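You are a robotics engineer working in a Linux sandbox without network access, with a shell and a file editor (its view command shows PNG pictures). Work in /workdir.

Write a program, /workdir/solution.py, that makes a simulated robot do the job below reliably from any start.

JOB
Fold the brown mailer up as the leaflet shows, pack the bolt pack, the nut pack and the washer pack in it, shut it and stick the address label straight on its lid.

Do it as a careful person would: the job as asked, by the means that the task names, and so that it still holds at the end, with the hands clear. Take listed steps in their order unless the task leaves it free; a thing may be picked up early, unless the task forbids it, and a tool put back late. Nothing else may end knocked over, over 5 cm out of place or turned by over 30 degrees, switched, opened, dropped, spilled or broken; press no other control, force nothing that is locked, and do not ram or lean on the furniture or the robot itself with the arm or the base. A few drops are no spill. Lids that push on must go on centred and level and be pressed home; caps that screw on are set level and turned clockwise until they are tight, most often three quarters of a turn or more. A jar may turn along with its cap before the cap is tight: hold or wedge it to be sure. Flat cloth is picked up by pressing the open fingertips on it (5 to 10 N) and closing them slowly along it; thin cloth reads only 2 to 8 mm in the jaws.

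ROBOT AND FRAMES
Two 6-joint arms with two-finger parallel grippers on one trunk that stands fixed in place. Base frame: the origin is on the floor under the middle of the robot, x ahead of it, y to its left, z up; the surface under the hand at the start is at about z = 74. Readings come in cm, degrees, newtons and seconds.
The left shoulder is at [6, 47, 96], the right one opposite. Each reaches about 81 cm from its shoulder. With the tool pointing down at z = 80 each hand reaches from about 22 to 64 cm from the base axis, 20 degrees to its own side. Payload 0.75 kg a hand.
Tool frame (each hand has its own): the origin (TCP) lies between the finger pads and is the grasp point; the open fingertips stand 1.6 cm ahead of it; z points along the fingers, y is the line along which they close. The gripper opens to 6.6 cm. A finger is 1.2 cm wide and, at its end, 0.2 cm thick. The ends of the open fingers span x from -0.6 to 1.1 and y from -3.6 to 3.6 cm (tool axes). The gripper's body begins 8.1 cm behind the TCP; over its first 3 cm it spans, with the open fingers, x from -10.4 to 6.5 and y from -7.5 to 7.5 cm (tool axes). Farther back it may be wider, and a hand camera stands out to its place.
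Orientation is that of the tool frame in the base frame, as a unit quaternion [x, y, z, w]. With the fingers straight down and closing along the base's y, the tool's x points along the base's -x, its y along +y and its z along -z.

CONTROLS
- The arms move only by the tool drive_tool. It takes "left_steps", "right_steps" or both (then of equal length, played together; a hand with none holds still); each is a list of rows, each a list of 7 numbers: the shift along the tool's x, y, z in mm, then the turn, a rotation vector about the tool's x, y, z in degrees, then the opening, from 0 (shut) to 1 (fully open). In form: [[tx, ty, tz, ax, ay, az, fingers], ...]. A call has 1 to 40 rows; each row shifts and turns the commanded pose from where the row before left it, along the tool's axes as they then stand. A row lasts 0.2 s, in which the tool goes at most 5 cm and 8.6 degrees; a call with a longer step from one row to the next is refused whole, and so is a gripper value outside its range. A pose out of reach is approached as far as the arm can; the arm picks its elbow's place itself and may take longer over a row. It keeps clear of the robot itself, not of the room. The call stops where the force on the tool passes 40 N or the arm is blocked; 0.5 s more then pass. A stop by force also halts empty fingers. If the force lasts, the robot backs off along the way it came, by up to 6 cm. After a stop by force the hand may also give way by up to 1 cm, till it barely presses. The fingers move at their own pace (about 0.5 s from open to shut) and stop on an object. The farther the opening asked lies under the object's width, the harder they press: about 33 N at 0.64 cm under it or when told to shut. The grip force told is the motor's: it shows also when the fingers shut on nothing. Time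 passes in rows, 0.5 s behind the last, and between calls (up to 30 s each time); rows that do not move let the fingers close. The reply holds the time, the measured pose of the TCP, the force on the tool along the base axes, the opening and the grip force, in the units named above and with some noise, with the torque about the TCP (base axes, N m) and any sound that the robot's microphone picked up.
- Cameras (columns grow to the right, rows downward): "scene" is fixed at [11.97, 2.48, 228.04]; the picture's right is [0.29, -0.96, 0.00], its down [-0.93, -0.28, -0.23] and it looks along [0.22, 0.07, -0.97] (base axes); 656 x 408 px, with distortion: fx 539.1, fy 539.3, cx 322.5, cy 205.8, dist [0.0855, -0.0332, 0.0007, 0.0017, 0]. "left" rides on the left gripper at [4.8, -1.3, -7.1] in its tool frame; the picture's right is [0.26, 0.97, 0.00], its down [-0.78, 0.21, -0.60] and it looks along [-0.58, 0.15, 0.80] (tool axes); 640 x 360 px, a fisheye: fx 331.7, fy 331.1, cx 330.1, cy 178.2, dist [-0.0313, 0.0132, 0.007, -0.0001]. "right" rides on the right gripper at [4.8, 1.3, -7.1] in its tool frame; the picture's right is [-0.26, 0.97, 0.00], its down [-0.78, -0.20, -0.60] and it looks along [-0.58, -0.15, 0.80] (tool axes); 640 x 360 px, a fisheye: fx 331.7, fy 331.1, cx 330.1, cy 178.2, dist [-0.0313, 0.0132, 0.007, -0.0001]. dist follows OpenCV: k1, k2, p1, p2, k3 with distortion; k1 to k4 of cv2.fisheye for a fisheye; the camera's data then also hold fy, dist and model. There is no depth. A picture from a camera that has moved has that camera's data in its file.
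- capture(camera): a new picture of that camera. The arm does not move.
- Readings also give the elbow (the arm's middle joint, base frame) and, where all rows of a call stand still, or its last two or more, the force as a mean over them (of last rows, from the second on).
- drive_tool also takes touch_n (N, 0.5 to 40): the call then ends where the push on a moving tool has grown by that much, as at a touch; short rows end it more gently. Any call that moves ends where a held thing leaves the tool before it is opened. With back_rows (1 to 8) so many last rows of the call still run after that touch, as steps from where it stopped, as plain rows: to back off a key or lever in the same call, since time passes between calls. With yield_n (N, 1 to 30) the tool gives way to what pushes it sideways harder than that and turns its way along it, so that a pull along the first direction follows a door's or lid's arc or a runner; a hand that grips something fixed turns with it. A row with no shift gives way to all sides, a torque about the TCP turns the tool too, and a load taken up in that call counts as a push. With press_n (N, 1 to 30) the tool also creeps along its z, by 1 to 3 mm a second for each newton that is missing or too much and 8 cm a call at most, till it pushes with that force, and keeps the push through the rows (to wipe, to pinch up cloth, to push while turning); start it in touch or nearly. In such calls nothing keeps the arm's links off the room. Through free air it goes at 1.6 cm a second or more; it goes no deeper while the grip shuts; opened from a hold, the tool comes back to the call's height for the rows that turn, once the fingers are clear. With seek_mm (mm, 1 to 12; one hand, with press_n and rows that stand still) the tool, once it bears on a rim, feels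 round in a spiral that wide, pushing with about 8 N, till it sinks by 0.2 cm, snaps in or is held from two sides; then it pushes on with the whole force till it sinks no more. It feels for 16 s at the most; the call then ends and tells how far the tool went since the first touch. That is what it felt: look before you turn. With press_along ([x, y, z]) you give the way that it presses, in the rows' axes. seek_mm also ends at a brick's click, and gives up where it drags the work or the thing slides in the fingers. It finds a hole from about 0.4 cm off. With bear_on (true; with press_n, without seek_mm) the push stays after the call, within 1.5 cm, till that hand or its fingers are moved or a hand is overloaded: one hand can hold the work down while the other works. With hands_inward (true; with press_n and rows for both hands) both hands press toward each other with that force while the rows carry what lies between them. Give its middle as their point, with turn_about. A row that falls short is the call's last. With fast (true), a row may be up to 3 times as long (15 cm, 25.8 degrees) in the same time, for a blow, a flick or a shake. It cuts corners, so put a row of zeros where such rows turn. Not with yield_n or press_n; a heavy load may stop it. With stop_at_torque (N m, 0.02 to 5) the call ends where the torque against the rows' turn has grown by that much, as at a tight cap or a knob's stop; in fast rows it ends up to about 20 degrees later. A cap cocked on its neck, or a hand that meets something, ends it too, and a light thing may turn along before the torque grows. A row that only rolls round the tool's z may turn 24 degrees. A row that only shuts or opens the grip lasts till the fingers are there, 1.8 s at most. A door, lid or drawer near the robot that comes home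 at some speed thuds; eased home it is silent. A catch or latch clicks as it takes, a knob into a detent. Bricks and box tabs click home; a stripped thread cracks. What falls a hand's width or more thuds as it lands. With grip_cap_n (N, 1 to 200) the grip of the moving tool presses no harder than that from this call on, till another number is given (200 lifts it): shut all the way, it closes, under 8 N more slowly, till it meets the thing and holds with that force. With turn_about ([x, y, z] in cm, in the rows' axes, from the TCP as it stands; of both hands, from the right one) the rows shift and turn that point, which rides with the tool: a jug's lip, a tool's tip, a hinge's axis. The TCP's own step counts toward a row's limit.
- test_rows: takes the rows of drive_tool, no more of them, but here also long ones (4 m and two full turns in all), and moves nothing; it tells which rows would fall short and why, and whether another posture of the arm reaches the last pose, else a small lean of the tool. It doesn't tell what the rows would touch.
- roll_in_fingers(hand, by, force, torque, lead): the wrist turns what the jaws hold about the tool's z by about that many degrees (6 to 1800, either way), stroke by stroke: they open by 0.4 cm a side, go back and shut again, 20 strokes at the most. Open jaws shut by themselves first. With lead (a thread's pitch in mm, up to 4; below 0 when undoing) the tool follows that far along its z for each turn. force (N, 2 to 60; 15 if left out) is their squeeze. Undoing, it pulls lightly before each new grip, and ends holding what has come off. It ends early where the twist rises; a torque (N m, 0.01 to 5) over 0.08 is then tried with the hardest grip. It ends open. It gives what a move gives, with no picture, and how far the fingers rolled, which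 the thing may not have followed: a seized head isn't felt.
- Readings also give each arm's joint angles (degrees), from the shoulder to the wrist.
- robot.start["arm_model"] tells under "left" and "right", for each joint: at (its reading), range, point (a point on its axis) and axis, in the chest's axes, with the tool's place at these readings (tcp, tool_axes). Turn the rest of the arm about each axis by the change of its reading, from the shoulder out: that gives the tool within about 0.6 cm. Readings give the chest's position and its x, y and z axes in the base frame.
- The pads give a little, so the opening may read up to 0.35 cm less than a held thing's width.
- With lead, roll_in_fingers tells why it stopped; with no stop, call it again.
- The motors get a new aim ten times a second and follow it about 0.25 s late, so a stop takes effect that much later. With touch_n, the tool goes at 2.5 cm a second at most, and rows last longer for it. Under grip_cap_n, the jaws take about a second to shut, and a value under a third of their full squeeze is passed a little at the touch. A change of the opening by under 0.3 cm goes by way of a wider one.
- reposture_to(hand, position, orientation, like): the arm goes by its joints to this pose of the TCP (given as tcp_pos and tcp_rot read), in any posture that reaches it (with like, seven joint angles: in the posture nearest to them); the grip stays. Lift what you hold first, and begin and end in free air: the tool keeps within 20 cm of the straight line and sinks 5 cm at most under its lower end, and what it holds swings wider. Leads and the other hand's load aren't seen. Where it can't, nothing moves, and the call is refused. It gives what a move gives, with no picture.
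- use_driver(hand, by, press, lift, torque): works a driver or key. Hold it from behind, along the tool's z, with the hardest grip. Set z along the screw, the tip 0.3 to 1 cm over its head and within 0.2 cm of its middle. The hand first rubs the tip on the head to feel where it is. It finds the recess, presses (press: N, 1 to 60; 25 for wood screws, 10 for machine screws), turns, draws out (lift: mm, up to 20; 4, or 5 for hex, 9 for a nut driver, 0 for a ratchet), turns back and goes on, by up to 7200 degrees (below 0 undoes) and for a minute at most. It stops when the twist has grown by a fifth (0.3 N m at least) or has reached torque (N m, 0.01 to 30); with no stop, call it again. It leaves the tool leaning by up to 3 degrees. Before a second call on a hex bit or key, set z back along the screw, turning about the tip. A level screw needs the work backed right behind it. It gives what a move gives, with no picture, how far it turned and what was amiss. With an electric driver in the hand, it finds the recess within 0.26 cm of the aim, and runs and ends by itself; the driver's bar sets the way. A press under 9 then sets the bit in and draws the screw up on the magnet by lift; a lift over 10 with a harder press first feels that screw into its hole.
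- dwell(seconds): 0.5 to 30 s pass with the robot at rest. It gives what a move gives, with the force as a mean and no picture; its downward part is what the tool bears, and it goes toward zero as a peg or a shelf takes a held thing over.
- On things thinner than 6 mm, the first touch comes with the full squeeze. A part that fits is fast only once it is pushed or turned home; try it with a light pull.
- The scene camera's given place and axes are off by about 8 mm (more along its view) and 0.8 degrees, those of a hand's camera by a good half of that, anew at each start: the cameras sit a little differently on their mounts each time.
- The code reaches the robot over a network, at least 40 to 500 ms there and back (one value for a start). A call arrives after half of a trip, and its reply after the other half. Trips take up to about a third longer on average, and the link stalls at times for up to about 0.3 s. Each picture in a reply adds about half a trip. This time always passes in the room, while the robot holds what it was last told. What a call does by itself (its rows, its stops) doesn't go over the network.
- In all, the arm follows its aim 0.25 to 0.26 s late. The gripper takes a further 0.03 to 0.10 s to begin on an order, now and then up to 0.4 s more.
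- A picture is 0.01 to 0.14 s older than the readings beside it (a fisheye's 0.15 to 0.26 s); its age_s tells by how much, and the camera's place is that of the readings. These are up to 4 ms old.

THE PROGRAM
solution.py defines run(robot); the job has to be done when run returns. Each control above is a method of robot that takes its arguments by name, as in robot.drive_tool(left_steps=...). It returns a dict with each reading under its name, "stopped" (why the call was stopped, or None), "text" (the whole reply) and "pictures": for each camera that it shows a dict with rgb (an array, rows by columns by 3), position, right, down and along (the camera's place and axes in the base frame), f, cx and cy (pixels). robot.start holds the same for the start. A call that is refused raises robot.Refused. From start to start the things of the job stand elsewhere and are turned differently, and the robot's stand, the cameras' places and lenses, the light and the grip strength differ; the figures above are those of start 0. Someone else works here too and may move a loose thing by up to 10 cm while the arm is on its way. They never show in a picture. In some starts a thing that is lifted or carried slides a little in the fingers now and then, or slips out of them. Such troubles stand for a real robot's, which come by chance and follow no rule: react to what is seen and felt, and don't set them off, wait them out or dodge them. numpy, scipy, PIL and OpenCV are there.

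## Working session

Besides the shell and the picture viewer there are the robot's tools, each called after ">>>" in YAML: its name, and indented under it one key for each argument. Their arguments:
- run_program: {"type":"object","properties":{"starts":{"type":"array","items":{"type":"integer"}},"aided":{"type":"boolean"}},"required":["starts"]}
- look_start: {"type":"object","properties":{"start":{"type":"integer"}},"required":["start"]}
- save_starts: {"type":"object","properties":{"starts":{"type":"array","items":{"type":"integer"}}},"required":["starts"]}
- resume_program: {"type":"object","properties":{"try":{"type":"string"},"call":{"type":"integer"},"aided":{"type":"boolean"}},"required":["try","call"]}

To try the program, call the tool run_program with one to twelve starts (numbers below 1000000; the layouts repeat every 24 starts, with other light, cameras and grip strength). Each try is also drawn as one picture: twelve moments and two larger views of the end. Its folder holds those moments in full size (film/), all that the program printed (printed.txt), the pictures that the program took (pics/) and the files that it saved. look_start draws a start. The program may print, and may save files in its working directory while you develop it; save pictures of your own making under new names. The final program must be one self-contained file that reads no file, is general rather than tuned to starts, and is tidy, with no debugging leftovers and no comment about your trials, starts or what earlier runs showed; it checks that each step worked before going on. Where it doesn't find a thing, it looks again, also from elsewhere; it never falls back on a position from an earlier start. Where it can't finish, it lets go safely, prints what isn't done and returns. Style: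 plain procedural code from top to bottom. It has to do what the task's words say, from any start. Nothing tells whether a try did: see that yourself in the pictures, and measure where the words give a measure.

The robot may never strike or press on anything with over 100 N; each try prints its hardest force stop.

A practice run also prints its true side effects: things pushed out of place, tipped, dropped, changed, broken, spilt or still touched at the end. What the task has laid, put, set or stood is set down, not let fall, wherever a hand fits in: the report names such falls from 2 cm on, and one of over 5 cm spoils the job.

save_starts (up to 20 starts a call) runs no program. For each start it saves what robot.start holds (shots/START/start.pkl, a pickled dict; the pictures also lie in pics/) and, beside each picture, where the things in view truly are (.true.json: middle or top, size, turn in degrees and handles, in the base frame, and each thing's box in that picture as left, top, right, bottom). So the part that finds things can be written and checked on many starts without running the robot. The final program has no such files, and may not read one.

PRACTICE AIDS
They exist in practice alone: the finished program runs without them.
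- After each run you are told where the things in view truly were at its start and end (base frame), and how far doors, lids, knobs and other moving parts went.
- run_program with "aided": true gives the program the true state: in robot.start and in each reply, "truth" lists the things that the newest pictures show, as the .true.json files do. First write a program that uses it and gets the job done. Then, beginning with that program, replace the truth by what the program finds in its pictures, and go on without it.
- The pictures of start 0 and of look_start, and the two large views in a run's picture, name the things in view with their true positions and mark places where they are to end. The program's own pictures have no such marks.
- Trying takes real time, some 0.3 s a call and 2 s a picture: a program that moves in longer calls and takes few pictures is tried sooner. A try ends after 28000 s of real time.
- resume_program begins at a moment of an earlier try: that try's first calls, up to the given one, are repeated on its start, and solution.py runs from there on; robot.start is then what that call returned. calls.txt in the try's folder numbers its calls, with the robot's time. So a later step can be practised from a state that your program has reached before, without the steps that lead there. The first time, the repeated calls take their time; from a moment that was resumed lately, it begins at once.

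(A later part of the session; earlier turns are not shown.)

View /workdir/runs/092_start148/film.png

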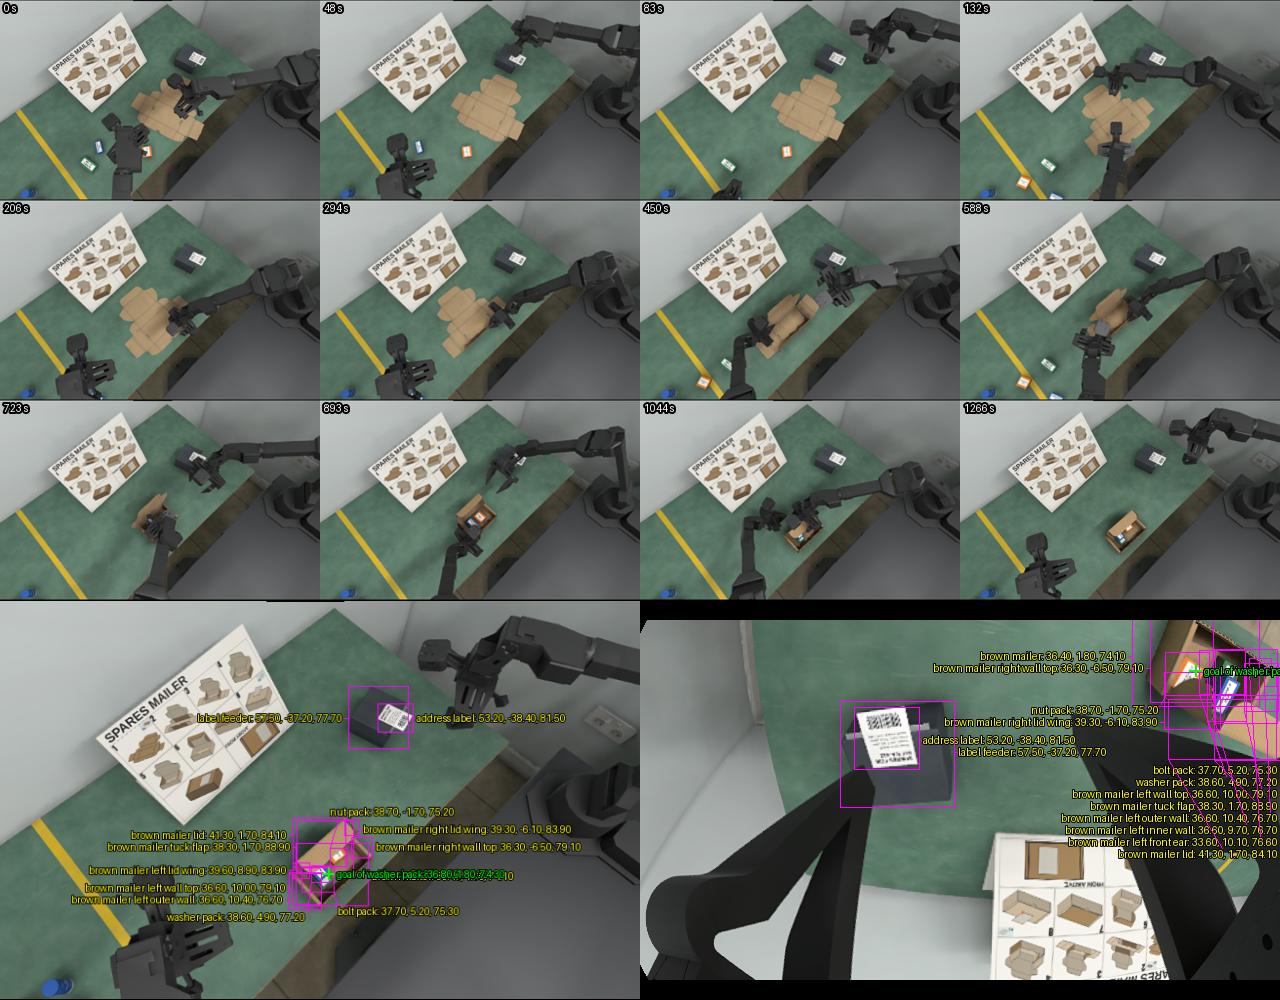

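```bash
cd /workdir; cat src/70_lid.py; cat runs/092_start148/printed.txt | tail -30
```

```text
# ---------------------------------------------------------------- shutting the lid

TUCK = 118                      # the flap's angle as it enters: with much less it misses the tray, with much more it loses its spring
STRIDE = 4.4                    # the opening of the fingers that straddle the flap's crease


def lid_point(X, forward, up):
    """A point given from the lid's crease: toward the inside and along the lid."""
    return on_panel('lid', (X, 10.15 + up, CARD / 2 + forward))


def lid_axes(angle):
    return spin((angle + world['angles']['lid'] + world['angles']['back'] - 90) * EX)


def roll_flap(hand):
    """Take the flap from the side and turn it about its crease."""
    def pose(angle, gap=0.0, force=0.0):
        where = lid_point(4.8 * SIGN[hand], 3.05 * sind(angle), 10 + 3.05 * cosd(angle))
        return at(lid_axes(angle) @ pointing(hand, 0, 0, 0), fingertip(), where, gap, force * unit((lid_point(0, 0, 0) - where) * [0, 1, 1]))

    first = world['angles']['flap']
    arc = [pose(angle, force=np.interp(angle, [0, 20], [0, 4])) for angle in np.r_[first:112:15, 112]]
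    approach(hand, [backed(pose(first, 5.0), 7), pose(first, 5.0)] + arc)
    move(hand, [pose(first, 5.0)], 8)
    settle(hand, 0.2)
    move(hand, [pose(first)] * 4 + arc, 5)
    note('flap', hand, OTHER[hand])
    wait(SET_TIME)
    move(hand, [pose(angle) for angle in np.r_[112:60:-13, 60]] + [pose(60, 1.5)] * 3 + [backed(pose(60, 1.5), 6)], 9)
    expect(flap=63, back=86)


def turn_wing(hand):
    """Take a wing from the side and turn it past square."""
    name = hand + ' wing'

    def pose(angle, gap=0.0):
        where = lid_point(SIGN[hand] * (7.47 + 2.3 * cosd(angle)), 2.3 * sind(angle), 5.4)
        return at(lid_axes(0) @ pointing(hand, angle, 20, 180), fingertip(), where, gap)

    first = world['angles'][name]
    arc = [pose(angle) for angle in np.r_[first:110:12, 110]]
    approach(hand, [raised(backed(pose(first, 4.5), 1), 7), pose(first, 4.5)] + arc)
    move(hand, [pose(first, 4.5)], 8)
    settle(hand, 0.2)
    move(hand, arc[:1] * 4 + arc, 5, 25)
    note('turned', hand, OTHER[hand])
    wait(SET_TIME)
    move(hand, [pose(angle) for angle in np.arange(110, 60, -12)] + [pose(62, 1.6)] * 3 + [backed(pose(62, 1.6), 6)], 8)
    expect(**{name: 62}, back=86)


def pinch_wing(hand):
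    """The front finger pushes the wing on round; the rear one backs the lid."""
    R = lid_axes(0) @ pointing(hand, 0, 26, 180)

    def pose(angle, clear=0.0):
        X = 7.47 + 2.9 * cosd(angle) + (0.4 + clear) * sind(angle)
        forward = 2.9 * sind(angle) - (0.3 + clear) * cosd(angle)
        gap = forward + np.interp(angle, [118, 135], [1.5, 0.2])
        return at(R, fingertip(-gap / 2 * np.sign(R[1, 1])), lid_point(X * SIGN[hand], forward, 5.2), gap, (-SIGN[hand] * 1.5 * (angle > 80), 0, 0))

    start = shifted(pose(70), 2.5 * SIGN[hand] * EX)
    arc = [pose(angle) for angle in (70, 85, 100, 115, 128, 140, 152, 163, 172)]
    approach(hand, [raised(backed(start, 3), 2), start] + arc)
    move(hand, [start], 8)
    settle(hand, 0.2)
    move(hand, arc, 4)
    wait(SET_TIME)
    note('wing', hand)
    clear = shifted((*arc[-3][:2], FULL_GAP, NO_PUSH), -1.3 * EY)
    move(hand, [clear, clear, backed(clear, 9)], 8)
    expect(**{hand + ' wing': 96}, back=86)


def astride(hand, slope, lean, finger, gap):
    """The orientation of fingers that straddle the flap's crease, and the lowest corner of the rear (1) or front (-1) fingertip."""
    R = spin(lean * EX) @ pointing(hand, 0, slope, 180)
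    return R, lowest_tip(R, 0.0) * [1, 0, 1] + finger * gap / 2 * np.sign(R[1, 1]) * EY


def on_flap(hand, down, inward):
    """The pose in which the front fingertip has pressed the lid down and the flap inward by these shares of the way.

    Lower down the fingers stand steeper, so that the wrist stays bent. A lid that leans already gives way easily,
    so its flap is met farther out."""
    known = world['angles']
    bend, spare = down * (50 - known['lid']), max(0, known['lid']) * (1 - inward)
    lid, flap = known['lid'] + bend, known['flap'] + inward * (TUCK - known['flap'])
    where = on_panel('flap', (0, 22.85 + spare / 55, -0.05), lid=lid, flap=flap, back=np.interp(down, [0, 0.25], [known['back'], 91.5]))
    slope, lean = np.interp(lid, [30, 56], [45, 70]), max(-3, lid - 47) + spare / 3
    return at(*astride(hand, slope, lean, -1, STRIDE), where, STRIDE, max(0, 0.11 * bend) * (0.1 * EY - EZ))


def on_lid(hand, lid, lean, gap, force, along=4.95):
    """The pose in which the rear fingertip presses on the lid when that is at this angle."""
    where = on_panel('lid', (0, 10.15 + along, -0.05), lid=lid, back=91.5)
    return at(*astride(hand, 70, lean, 1, gap), where, gap, force * (0.1 * EY - EZ))


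def steer(hand, pose, trim):
    """Go to a pose under load, with the command shifted by trim. Returns the trim for the next pose and how far too high the hand is."""
    move(hand, [(pose[0] + trim, *pose[1:])], 3)
    miss = tool_pose(hand)[0] - pose[0]
    say('   miss', miss, trim)
    note('steered', hand, OTHER[hand])
    return np.clip(trim - 0.7 * miss, -1.2, 1.2), miss[2]


def press_home(hand, poses):
    move(hand, poses, 3)
    note('home', hand)
    wait(SET_TIME)
    let_go(hand)
    expect(lid=92, flap=88, back=90, front=86)


def lead_lid_down(hand):
    """The front finger turns the flap in until it hangs straight down, and the rear one presses the lid down and home;
    the other hand backs the mailer. The fingers lean with the lid, so that the flap cannot be bent too far."""
    backer = OTHER[hand]
    stop = at(pointing(backer, -18, 34, 205), fingertip(), (SIGN[backer], 5.85, 4.0), 0.0)
    first = raised(on_flap(hand, 0, 0), 1.0)
    leaning = [on_flap(hand, *shares) for shares in ((0, 0.04), (0.1, 0.12), (0.3, 0.24), (0.58, 0.48))]
    turning = [on_flap(hand, *shares) for shares in ((0.7, 0.66), (0.82, 0.84), (0.94, 1))]
    home = [on_lid(hand, lid, -3, 6.2, force, 5.3) for lid, force in ((87, 8), (89, 11), (91, 14))]
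    approach(backer, [backed(stop, 9), stop])
    line_up(hand, [backed(first, 6), first] + leaning + turning + [on_lid(hand, 62, 11, STRIDE, 0)] + home)
    if world['angles']['lid'] > 25:
        move(backer, [stop], 6)
    move(hand, [first], 8)
    settle(hand, 0.2)
    move(hand, leaning, 3)
    note('lid', hand)
    if lag(hand)[2] > 1.0:
        raise Setback('the lid does not follow')
    move(backer, [stop], 6)
    trim = np.zeros(3)
    for pose in turning:
        trim, high = steer(hand, pose, trim)
    for lid, lean, wider in ((51, 1, 0), (56, 5, 0), (62, 11, 0), (68, 11, 0), (74, 7, 0), (79, 4, 0.6), (84, 0, 1.2)):
        trim, high = steer(hand, on_lid(hand, lid, max(-3, lean - 14 * max(0, high)), STRIDE + wider, 6), trim)
    press_home(hand, home)
    move(backer, [backed(stop, 9)], 8)


def shut_lid(hand):
    """Shut the lid; if its flap is in the tray already, it only needs pressing."""
    lid = world['angles']['lid']
    if lid < 32 and strayed(world['place'], lid_place()) > 2.0:
        hold(OTHER[hand], 'high')
        slide_mailer(OTHER[hand])
        inspect(hand)
    if lid < 58:
        expect(flap=min(63 - lid / 6, world['angles']['flap']))
        return lead_lid_down(hand)
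    poses = [on_lid(hand, angle, 7, 5.8, np.interp(angle, [70, 91], [2, 12]), 7.7) for angle in np.linspace(min(lid, 88), 91, 5)]
    line_up(hand, [raised(poses[0], 5)] + poses)
    move(hand, [raised(poses[0], 1.2)], 6)
    settle(hand, 0.2)
    press_home(hand, poses)
lay the bolt pack aside: the bolt pack is not in the fingers
check after "shut the lid": the mailer was not found
Stopped (could not shut the lid). Not done: shut the mailer, stick the label on.
```

```bash
cd /workdir; cat src/65_packs.py; cat src/50_travel.py; cat src/90_job.py
```

```text
# ---------------------------------------------------------------- the packs

PACKS = {'bolt pack': (7.6, 3.8, 2.0), 'nut pack': (4.8, 4.4, 1.8), 'washer pack': (5.8, 3.2, 1.8)}
BERTHS = {'bolt pack': (-2.8, 0.2, CARD), 'nut pack': (2.9, 0.2, CARD), 'washer pack': (-2.6, 0.2, CARD + 2.0)}
PARKING = [(46, 42), (56, 42), (37, 43), (51, 34.5), (41, 49.5), (52, 49.5)]
PACK_DEPTH = 1.05               # how far under a pack's top the fingertips hold it
STICKERS = {'bolt pack': (6.6, 2.4), 'nut pack': (4.1, 2.65), 'washer pack': (5.0, 2.0)}
COLOURS = {'bolt pack': ((0.24, 0.45, 0.31), 0.07), 'nut pack': ((0.52, 0.32, 0.16), 0.13), 'washer pack': ((0.19, 0.3, 0.51), 0.15)}


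def spot_pack(picture, name, lift=0.0):
    """The place (x, y, yaw) at which the picture shows a pack that is this high above the table, or None."""
    colour, leeway = COLOURS[name]
    quality, place = find_sheet(picture, np.eye(3), (world['table'] + lift + PACKS[name][2]) * EZ, STICKERS[name],
                                lambda seen: np.linalg.norm(seen / (seen.sum() + 1) - colour) < leeway)
    return place if quality > 0.5 else None


def find_packs(names):
    """Look for these packs: from where the left hand is, from above their last places, and then all over the table."""
    spots = [world['packs'][name][:2] for name in names if name in world['packs']] + [(45, 24), (33, 33), (57, 33), (33, 10), (57, 10), (45, -12)]
    missing = list(names)
    for spot in [None] + spots:
        try:
            picture = look_down('left', np.r_[spot, world['table']], 36, 15) if spot is not None else look('left')
        except Setback:
            continue
        tag('packs')
        found = {name: spot_pack(picture, name) for name in missing}
        world['packs'].update({name: place for name, place in found.items() if place is not None})
        compare_packs(found)
        missing = [name for name, place in found.items() if place is None]
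        if not missing:
            return
    raise Setback('the %s was not found' % missing[0])


def check_pack_place(name):
    """A last look from just above the pack."""
    last, place = world['packs'][name], spot_pack(look('left'), name)
    tag('pack close')
    compare_packs({name: place})
    if place is None:
        find_packs([name])
    else:
        world['packs'][name] = place
    miss = world['packs'][name] - last
    if np.hypot(*miss[:2]) > 0.4 or abs(wrap(miss[2], 180)) > 6:
        say('MOVED', name, last, world['packs'][name])
        raise Moved()
    return place is not None


def pack_grip(name, place, lean, lift=0.0, gap=0.0):
    """The pose in which the jaws hold a pack across its width, leaning back from the way (x, y, yaw) that it points."""
    along = np.array([cosd(place[2]), sind(place[2]), 0])
    R = frame(sind(lean) * along - cosd(lean) * EZ, np.cross(along, EZ))
    return np.r_[place[:2], world['table'] + PACKS[name][2] - PACK_DEPTH + lift] - R @ fingertip(), R, gap, NO_PUSH


def pack_way(name, lean, stops, askew=0, margin=0.3):
    """Poses that take a pack from where it lies through the stops (x, y, yaw, lift), or None if the arm cannot.

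    Jaws that come down askew turn the pack as they shut."""
    for turn in sorted((askew, askew + 180), key=lambda turn: abs(wrap(world['packs'][name][2] + turn - stops[0][2]))):
        place = world['packs'][name] + [0, 0, turn]
        grip = pack_grip(name, place, lean, 0, FULL_GAP)
        poses = [backed(grip, 5), grip, pack_grip(name, place, lean, 2.8)] + [pack_grip(name, stop, lean, stop[3]) for stop in stops]
        poses.append(backed(raised(poses[-1], 3, FULL_GAP - 1), 7))
        for q in fit_postures('left', poses):
            with suppress(Setback):
                route = plan('left', poses[1:-3], 20, 60, start=(q, 1.0, NO_PUSH))
                if all(room('left', step, PACKS[name][1], False)[0] > margin for step, _, _ in route):
                    return poses
    return None


def approach_pack(name, poses):
    approach('left', poses)
    if not check_pack_place(name):
        approach('left', poses)


def carry_pack(name, poses):
    for pose in poses:
        if finger_gap('left') < 1.2:
            raise Setback('the %s is not in the fingers' % name)
        move('left', [pose], 11)


def pick_pack(name, poses):
    """Grip a pack and take it through the poses, short of setting it down."""
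    hand = 'left'
    approach_pack(name, poses)
    move(hand, [raised(poses[1], 1.8)], 7)
    settle(hand, 0.25)
    move(hand, [poses[1]] + [(*poses[1][:2], 0.0, NO_PUSH)] * 4, 4)
    note('gripped', hand)
    arms[hand]['way_back'] = [raised(poses[1], 7, 0.0), raised(poses[1], 0, 0.0)]
    carry_pack(name, poses[2:-3])


def lay_pack(name, above, down):
    hand = 'left'
    carry_pack(name, [above])
    settle(hand, 0.15)
    note('over', hand)
    move(hand, [down], 3)
    note('down', hand)
    arms[hand]['way_back'] = None
    free = (*down[:2], PACKS[name][1] + 0.7, NO_PUSH)
    move(hand, [free] * 4 + [raised(free, 1.6), raised(free, 2.6, free[2] + 0.6), backed(raised(down, 3, FULL_GAP - 1), 7)], 7)


def drag_pack(name):
    """Draw a pack that cannot be gripped where it lies toward the parking places: from behind if there is room, else by its top."""
    hand, (x, y, yaw) = 'left', world['packs'][name]
    middle = np.array([x, y, world['table']])
    out, way = unit((middle - arms[hand]['points'][0]) * [1, 1, 0]), unit([42 - x, 38 - y, 0])
    extent = np.abs(spin(-yaw * EZ) @ way) @ PACKS[name] / 2
    behind, top = (middle - (extent + 1.7) * way + 0.8 * EZ, NO_PUSH), (middle + (PACKS[name][2] - 0.2) * EZ, -11 * EZ)
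    slants = [-EZ, -0.3 * way - EZ, -0.55 * way - EZ, 0.55 * out - EZ, 0.8 * out - EZ, 1.1 * out - EZ, -0.3 * EX - EZ, -0.6 * EX - EZ]
    for (spot, push), z, side in product((behind, top), slants, (1, -1)):
        R = frame(z, side * np.cross(EZ, z - 0.01 * way))
        on = (spot - R @ lowest_tip(R, 1.5), R, 1.5, push)
        off = (on[0] + 11 * way, *on[1:])
        poses = [raised(on, 6), raised(on, 2.4 if spot is behind[0] else 1.0), on, off, raised(off, 2.4), raised(off, 6)]
        if fit_postures(hand, poses):
            break
    approach_pack(name, poses)
    move(hand, poses[1:2], 8)
    settle(hand, 0.2)
    move(hand, poses[2:4], 4)
    note('dragged', hand)
    move(hand, poses[4:], 6)


def park_pack(name):
    """Lay a pack aside, pointing ahead."""
    others = [place[:2] for other, place in world['packs'].items() if other != name]
    spots = [spot for spot in PARKING if all(np.any(np.abs(place - spot) > [8.0, 6.5]) for place in others)]
    for askew, spot, lean, heading in product((0, -18, 18), spots[:2], (0, 22, -22, 40, -40), (25, 205)):
        poses = pack_way(name, lean, [(*spot, heading, 2.8), (*spot, heading, 0)], askew)
        if poses:
            pick_pack(name, poses)
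            return lay_pack(name, *poses[-3:-1])
    return drag_pack(name)


def over_mailer(spot, lift):
    """A stop (x, y, yaw, lift) for a pack over a spot of the mailer's frame."""
    return (*in_base((*spot[:2], 0))[:2], world['place'][2] + 90, lift)


def slid_in_fingers(name):
    """How far the pack that the left hand holds over the tray lies ahead of the fingertips."""
    p, R = tool_pose('left')
    tips = p + R @ fingertip()
    place = spot_pack(look('left'), name, tips[2] - world['table'] - PACKS[name][2] + PACK_DEPTH)
    tag('pack held')
    say('   in hand', name, None if place is None else (place[:2] - tips[:2]) @ mailer_pose()[0][:2, :2])
    return 0.0 if place is None else np.clip((place[:2] - tips[:2]) @ mailer_pose()[0][:2, 1], -2, 2)


def put_in_mailer(name):
    """Carry a pack over the wall and set it down in its berth, while the right hand watches the mailer."""
    berth, beside = np.array(BERTHS[name]), (-17, -0.8)
    stops = [(beside, 2.8), (beside, 6.8), (berth, 6.8), (berth, berth[2] + 2.3), (berth, berth[2])]
    for margin, lean in product((0.8, 0.3), (22, 28, 16, 34)):
        poses = pack_way(name, lean, [over_mailer(*stop) for stop in stops], margin=margin)
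        if poses:
            break
    else:
        say('no pack way')
        return park_pack(name)
    say('lean', lean, margin)
    pick_pack(name, poses)
    watch_mailer(look('right'))
    ahead = slid_in_fingers(name)
    high, above, down = (pack_grip(name, over_mailer(spot - ahead * EY, lift), lean, lift) for spot, lift in stops[2:])
    carry_pack(name, [high])
    lay_pack(name, above, down)


def is_packed(name):
    """Whether the pack is seen lying in the tray; if not, it is looked for on the table."""
    for eye in (None, (-6, -5, 24), (3, -6, 25)):
        picture = look_from('left', in_base(eye), mailer_points(['floor'])) if eye else look('left')
        tag('packed')
        for lift in dict.fromkeys((BERTHS[name][2], CARD)):
            place = spot_pack(picture, name, lift)
            if place is not None:
                compare_packs({name: place})
                if np.all(np.abs((place[:2] - world['place'][:2]) @ mailer_pose()[0][:2, :2]) < [7.5, 4.5]):
                    return True
    find_packs([name])
    return False
# ---------------------------------------------------------------- travel through free air

NO_PUSH = np.zeros(3)


def postures(hand, p, R):
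    """All sets of joint angles, elbow up, that give this pose."""
    wrist = p - 20 * R[:, 2]
    out = wrist - arms[hand]['points'][0]
    q = np.array([SIGN[hand] * np.degrees(np.arctan2(out[1], out[0])), 20.0, 90.0, 0, 0, 0])
    for _ in range(8):
        points, axes, _, straight = chain(hand, q)
        J = np.cross(axes[:3], points[4] - points[:3]).T
        q[:3] += np.clip(np.degrees(np.linalg.solve(J.T @ J + np.eye(3), J.T @ (wrist - points[4]))), -25, 25)
    basis = frame(np.cross(axes[3], axes[4]), axes[4])
    turn = basis.T @ R @ straight.T @ basis
    roll, bend = np.degrees(np.arctan2(turn[1, 0], -turn[2, 0])), np.degrees(np.arccos(np.clip(turn[0, 0], -1, 1)))
    twist = np.degrees(np.arctan2(turn[0, 1], turn[0, 2])) * np.sign(axes[5] @ axes[3])
    found = [solve(hand, p, R, np.r_[q[:3], wrap(roll + flip), sign * bend, wrap(twist + flip)]) for flip, sign in ((0, 1), (180, -1))]
    return [q for q in found if q is not None]


def home(hand):
    return np.array([25.0, -5, 95, 0, 85, 0]) + arms[hand]['offsets']


def swing_room(hand, first, last, gap):
    """The least room along a swing of the joints, less at its ends than is asked in its middle."""
    travel = np.abs(last - first) @ [1.0, 1.0, 0.9, 0.5, 0.5, 0.25]
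    shares = np.linspace(0, 1, int(travel / 2.5) + 3)[1:-1]
    least = 99
    for k in shares[np.argsort(np.abs(shares - 0.5))]:
        least = min(least, room(hand, first + k * (last - first), gap)[0] + max(0.0, 1.7 - 0.15 * travel * min(k, 1 - k)))
        if least < 0:
            break
    return least


def way_to(hand, goal, gap):
    """Postures through which the arm swings to the goal with room to spare."""
    start = arms[hand]['aim']
    up, back = np.array([0, -16, 4, 0, 0, 0]), np.array([-18, -22, 14, 0, 0, 0])
    ways = [[], [(start + goal) / 2 + up], [start + up, goal + up], [start + back, goal + back], [start + up, goal + back],
            [start + back, goal + up], [start + 2 * up, goal + 2 * up], [start + up, home(hand), goal + up],
            [start + back, home(hand), goal + back]]
    dice = np.random.default_rng(0)
    ways += [[end + dice.normal(size=6) * [12, 8, 10, 12, 12, 12] + up for end in (start, goal)] for _ in range(25)]
    for way in ways:
        if all(swing_room(hand, a, b, gap) > 2.0 for a, b in zip([start] + way, way + [goal])):
            return way + [goal]
    return None


def swing_to(hand, goal, gap=None):
    """Swing the arm to these joint angles, round whatever is in the way. Returns whether there was a way."""
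    let_wall_go(hand)
    gap = arms[hand]['opening'] * FULL_GAP if gap is None else gap
    way = way_to(hand, goal, max(gap, arms[hand]['opening'] * FULL_GAP))
    if way is None:
        return False
    if abs(gap - arms[hand]['opening'] * FULL_GAP) > 0.01:
        play({hand: [(arms[hand]['aim'], gap / FULL_GAP, NO_PUSH)]})
    for q in way:
        reposture(hand, q)
    return True


def fit_postures(hand, poses):
    """The postures at the first pose from which the hand can follow the other poses, the best first."""
    rated = []
    for q in postures(hand, *poses[0][:2]):
        try:
            first = (q, (poses[0][2] or 0.0) / FULL_GAP, NO_PUSH)
            route = [first] + plan(hand, poses[1:], 15, 40, start=first)
        except Setback:
            continue
        if all(clear_of_obstacles(hand, step, opening * FULL_GAP) for step, opening, _ in route):
            bend = min(abs(step[4]) for step, _, _ in route)
            rated.append((np.abs(q - arms[hand]['aim']).max() + 0.5 * abs(q[3]) + 10 * max(0, 20 - bend), q))
    return [q for _, q in sorted(rated, key=lambda pair: pair[0])]


def approach(hand, poses):
    """Travel to the first of these poses, in a posture from which the others can be reached."""
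    for q in fit_postures(hand, poses):
        if swing_to(hand, q, poses[0][2]):
            return
    raise Setback('the %s hand finds no way to %s' % (hand, np.round(poses[0][0], 1)))


def go_home(hand):
    if not swing_to(hand, home(hand)):
        raise Setback('the %s arm finds no way back' % hand)


def share_in_sight(hand, local):
    """The share of these points, given in the tool's frame, that the hand's camera shows past the open fingers."""
    eye, axes = camera_on_tool(hand)
    rays = (local - eye) @ axes
    rays /= np.linalg.norm(rays, axis=1, keepdims=True)
    finger = FINGER_BALLS + [0, FULL_GAP / 2, 0, 0]
    balls = np.vstack([finger, finger * [1, -1, 1, 1]])
    past = np.linalg.norm(np.cross(rays[:, None], (balls[:, :3] - eye) @ axes), axis=2) > balls[:, 3] + 0.25
    return np.mean(past.all(axis=1) & (np.abs(rays[:, 1]) < 0.46) & (rays[:, 2] > 0.62))


def camera_on_tool(hand):
    s = SIGN[hand]
    return np.array([4.8, 1.3 * s, -7.1]), frame([-0.58, -0.15 * s, 0.8], [-0.78, -0.2 * s, -0.6])


def look_from(hand, eye, points, others=()):
    """A picture of the points taken from this spot, or from one nearer to the arm's shoulder.

    The arm keeps well away from the other one, also from the postures named that the other one is about to take."""
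    shoulder, target, (lens, mount) = arms[hand]['points'][0], points.mean(axis=0), camera_on_tool(hand)

    def roomy(q):
        pairs = [{hand: q, OTHER[hand]: other} for other in (arms[OTHER[hand]]['aim'], *others)]
        return room(hand, q, FULL_GAP)[0] > 2.0 and clear_of_obstacles(hand, q, FULL_GAP) and all(arms_apart(**pair) > 5 for pair in pairs)

    for nearer in (0, 6, 12):
        spot, choices = eye + nearer * unit((shoulder - eye) * [1, 1, 0]) + 0.4 * nearer * EZ, []
        for roll, dip in product(range(0, 360, 40), (0, 9)):
            R = frame(target - spot, EX + 0.1 * EY) @ spin(roll * EZ) @ spin(-dip * EX) @ mount.T
            hidden = 1 - share_in_sight(hand, (points - spot) @ R + lens)
            choices += [(np.abs(q - arms[hand]['aim']) @ [1, 1, 1, 0.7, 0.7, 0.5] + 0.3 * abs(q[3]) + 500 * hidden, q)
                        for q in postures(hand, spot - R @ lens, R)]
        for _, q in sorted(choices, key=lambda choice: choice[0]):
            if roomy(q) and swing_to(hand, q, FULL_GAP):
                return look(hand)
    raise Setback('the %s camera cannot get a view of %s' % (hand, np.round(target)))


def look_down(hand, spot, height, radius):
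    """A picture of what lies round a spot, taken from this high above it and a little nearer to the robot."""
    ring = np.array([spin(turn * EZ) @ [k * radius, 0, 0] for turn in range(0, 360, 30) for k in (0.4, 1)])
    return look_from(hand, spot + height * (EZ - 0.15 * EX), spot + ring)


def in_base(point):
    """A point of the mailer's frame in the base frame."""
    axes, origin = mailer_pose()
    return origin + axes @ np.asarray(point, float)


def at(R, point, where, gap=None, push=NO_PUSH, place=None):
    """The pose in which a point of the tool lies at `where`; the axes, place and push are in the mailer's frame."""
    turn, origin = mailer_pose(place)
    return origin + turn @ (np.asarray(where, float) - R @ point), turn @ R, gap, turn @ np.asarray(push, float)


def fingertip(y=0.0):
    return np.array([TIP_X, y, TIP])


def backed(pose, by, gap=None):
    """The pose drawn back along the fingers."""
    return pose[0] - by * pose[1][:, 2], pose[1], pose[2] if gap is None else gap, NO_PUSH


def raised(pose, by, gap=None):
    return pose[0] + by * EZ, pose[1], pose[2] if gap is None else gap, NO_PUSH


def pointing(hand, azimuth, elevation, roll):
    """Tool axes in the mailer's frame. The hand comes in from its own side, `azimuth` round toward the front and
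    `elevation` above the table. At roll 0 its camera is on top; at roll 90 it is on the side of the lid."""
    z = -np.array([SIGN[hand] * cosd(azimuth) * cosd(elevation), -sind(azimuth) * cosd(elevation), sind(elevation)])
    level = np.array([-sind(azimuth) * SIGN[hand], -cosd(azimuth), 0]) * SIGN[hand]
    return frame(z, -level) @ spin(SIGN[hand] * roll * EZ)


def lowest_tip(R, gap):
    """The corner of the fingertips that touches the table first."""
    corners = np.array([(x, s * (gap / 2 + 0.1), TIP) for x in (-0.28, 0.72) for s in (-1, 1)])
    heights = corners @ R[2]
    return corners[heights < heights.min() + 0.08].mean(axis=0)


# ---------------------------------------------------------------- the job, step by step

def draw_back(hand, gap):
    """Take the fingers away from what they are near, by whichever way works."""
    if room(hand, joints(hand), gap)[0] < 3:
        for away in (raised(backed(here(hand, gap), 4), 3), raised(here(hand, gap), 5), backed(here(hand, gap), 4)):
            with suppress(Setback):
                return move(hand, [here(hand, gap), here(hand, gap), away], 6, grip_cap_n=200)
    with suppress(Setback):
        move(hand, [here(hand)], grip_cap_n=200)


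def put_back(hand):
    """Lay what the hand carries down where it was taken."""
    above, down = arms[hand]['way_back']
    approach(hand, [above, down])
    arms[hand]['way_back'] = None
    move(hand, [down], 4)
    free = raised(down, 0, min(FULL_GAP, finger_gap(hand) + 1.5))
    move(hand, [free] * 4 + [backed(free, 3), raised(backed(free, 3), 4)], 7)


def withdraw():
    """After a setback: a hand keeps a wall or the label and puts a pack back; otherwise it opens a little and draws back."""
    if finger_gap('left') < 1.2:
        arms['left']['way_back'] = None
    for hand in HANDS:
        if not holds(hand):
            arms[hand]['held'] = None
            draw_back(hand, 0.0 if arms[hand]['way_back'] else min(FULL_GAP, finger_gap(hand) + 1.2))
    if arms['left']['way_back']:
        with suppress(Setback):
            put_back('left')


def retire(hand):
    """Take an arm out of the way."""
    for _ in range(3):
        try:
            return go_home(hand)
        except Setback:
            withdraw()


def succeeded(what, check):
    """What the check finds; if it cannot tell, it is made again with the empty hands out of the way."""
    for _ in range(2):
        try:
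            return check()
        except Setback as setback:
            print('check after "%s": %s' % (what, setback))
            say('SETBACK in check', what, setback)
            withdraw()
            for hand in HANDS:
                if not holds(hand) and not arms[hand]['way_back']:
                    retire(hand)
    return False


def repeat(what, step, check, tries=3):
    """Do a step until the check, which looks at the outcome, finds it done."""
    spare = 4
    while tries:
        try:
            step()
        except Moved:
            if spare:
                spare -= 1
                continue
        except Setback as setback:
            print('%s: %s' % (what, setback))
            say('SETBACK', what, setback)
            withdraw()
        tries -= 1
        if succeeded(what, check):
            note('DONE ' + what)
            mark(what)
            return
        say('NOT DONE', what)
    raise GiveUp('could not ' + what)


def slide_mailer(hand):
    """Slide the mailer to its work place by the standing wall that this hand holds."""
    turn_wall(hand, 89)
    carry(hand, world['bench'])
    turn_wall(hand, 89, 10)


def fold(what, hand, grip, steps, goals, tries=3):
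    """Have the other hand hold the mailer by this grip, if one is named, and do the steps till the creases are within their goals."""
    def step():
        if grip:
            hold(OTHER[hand], grip)
            if strayed(world['place'], world['bench']) > 2.5:
                slide_mailer(OTHER[hand])
                inspect(hand)
        for action, *details in steps:
            action(hand, *details)

    def check():
        inspect(OTHER[hand] if holds(hand) else hand, goals)
        return within(goals, world['angles'])

    repeat(what, step, check, tries)


def survey():
    """Find the blank, calibrate the arms and their cameras on it, and find the other things."""
    for hand in HANDS:
        go_home(hand)
    scene = look('scene')
    foot, label = leaflet_foot([scene]), spot_label(scene)
    if foot:
        mark_leaflet(foot)
    if label is not None:
        mark_label(label)
    world['place'] = find_blank(scene)
    pictures = []
    for hand in HANDS:
        views = [look(hand) for q in calibration_views(hand, in_base((0, 4, 0))) if swing_to(hand, q, FULL_GAP)]
        pictures += views or [look(hand)]
        go_home(hand)
    world['place'], shares = calibrate(pictures, world['place'])
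    say('shares', shares, [picture['camera'][0] for picture in pictures], [arms[hand]['offsets'] for hand in HANDS])
    world['calibrated'] = all(sum(share > 0.75 for share, picture in zip(shares, pictures) if picture['camera'] == hand) >= 3 for hand in HANDS)
    world['table edge'] = min(29.0, outline_at(world['place'])[:, 0].min())
    calibrated()
    foot = leaflet_foot(pictures, foot) or foot
    say('leaflet', foot)
    if foot is None:
        raise Setback('the leaflet was not found')
    mark_leaflet(foot)
    find_label()
    go_home('right')
    find_packs(PACKS)


def clear_table():
    """Lay the packs aside and slide the blank to its place."""
    def parked(name):
        find_packs([name])
        return world['packs'][name][1] > 34

    for name in sorted(PACKS, key=lambda name: -world['packs'][name][1]):
        if world['packs'][name][1] < 39:
            repeat('lay the %s aside' % name, lambda: park_pack(name), lambda: parked(name), 4)

    def in_place():
        try:
            inspect('left')
        except Setback:
            for hand in HANDS:
                retire(hand)
            world['place'] = find_blank(look('scene'))
            inspect('left')
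        miss = world['place'] - first_place()
        return np.hypot(*miss[:2]) < 1.0 and abs(wrap(miss[2])) < 3.5

    say('first place', first_place())
    repeat('slide the blank to its place', lambda: slide_blank(first_place()), in_place, 10)
    retire('left')


def raise_front(hand):
    if world['angles']['front'] < 55:
        grip_low_front(hand)
    else:
        hold(hand, 'front')
    seat_wall(hand)
    overfold(hand)


def raise_back(hand):
    if world['angles']['back'] < 35:
        if not holds(OTHER[hand]):
            hold(OTHER[hand], 'front')
        grip_back_wall(hand)
    else:
        hold(hand, 'back')
    seat_wall(hand)
    world['bench'] = tray_place('right')
    carry(hand, world['bench'])
    overfold(hand)
    turn_wall(hand, 89, 10)


def bring(hand, grip, place):
    """Make this the mailer's work place and take it there."""
    def step():
        hold(hand, grip)
        slide_mailer(hand)

    def check():
        inspect(OTHER[hand])
        return strayed(world['place'], place) < 2.5

    world['bench'] = place
    repeat('move the mailer', step, check)


def fold_tray():
    fold('lift the front wall', 'right', None, [(pinch_front_up, 42)], {'front': (22, 180)}, 4)
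    fold('raise the front wall', 'right', None, [(raise_front,)], {'front': (62, 110)})
    fold('raise the back wall', 'left', None, [(raise_back,)], {'back': (62, 110)})
    fold('square the front wall', 'right', 'back', [(flatten_front,)], {'front': (80, 105)})
    for hand, grip in (('right', 'back'), ('left', 'front')):
        if hand == 'left':
            bring('right', grip, tray_place(hand))
        for wall in ('back', 'front'):
            ear = '%s %s ear' % (hand, wall)
            fold('turn the %s in' % ear, hand, grip, [(fold_ear, wall, 145 if wall == 'back' else 142)], {ear: (72, 115)})
        square = [(flatten_front, 93)] if grip == 'back' else []
        fold('raise the %s wall' % hand, hand, grip, square + [(raise_side,)], {hand + ' outer': (38, 95)})
        fold('roll the %s wall in' % hand, hand, grip, [(roll_side,)], {hand + ' outer': (70, 105), hand + ' top': (70, 120), hand + ' inner': (70, 120)})
        world['locked'].add(hand)


def pack_mailer():
    def step(name):
        post_watcher('right', (27, -6, 27))
        if strayed(world['place'], lid_place()) > 3.0:
            bring('right', 'high', lid_place())
            post_watcher('right', (27, -6, 27))
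        put_in_mailer(name)

    bring('right', 'front', lid_place())
    for name in PACKS:
        repeat('pack the ' + name, lambda: step(name), lambda: is_packed(name), 5)
    retire('left')


def shut_mailer():
    fold('bend the flap', 'left', 'high', [(roll_flap,)], {'flap': (50, 100)})
    for hand in HANDS:
        fold('bend the %s wing' % hand, hand, 'high', [(turn_wing,)], {hand + ' wing': (48, 120)})
        fold('turn the %s wing in' % hand, hand, 'high', [(pinch_wing,)], {hand + ' wing': (88, 120)})
    fold('shut the lid', 'right', None, [(shut_lid,)], {'lid': (86, 110)}, 4)


def label_mailer():
    repeat('take the label', fetch_label, label_is_held)
    repeat('stick the label straight on the lid', stick_label, label_is_on, 2)


def find_things():
    world.update(angles=dict.fromkeys(CREASES, 0.0), seen=dict.fromkeys(CREASES, 0.0), calibrated=False)
    repeat('find the things', survey, lambda: world['calibrated'], 4)


def job(robot):
    stages = [('find the things', find_things), ('clear the table', clear_table), ('fold the tray', fold_tray), ('pack the packs', pack_mailer),
              ('shut the mailer', shut_mailer), ('stick the label on', label_mailer)]
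    set_up_arms(robot)
    try:
        while stages:
            stages[0][1]()
            stages.pop(0)
        print('The mailer is folded, packed, shut and labelled.')
    except Exception as trouble:
        print('Stopped (%s). Not done: %s.' % (trouble, ', '.join(what for what, _ in stages)))
        say('FAILED', repr(trouble), '' if isinstance(trouble, GiveUp) else traceback.format_exc())
    for hand in HANDS:
        with suppress(Setback, robot.Refused):
            if arms[hand]['way_back']:
                put_back(hand)
        with suppress(Setback, robot.Refused):
            retire(hand)
```

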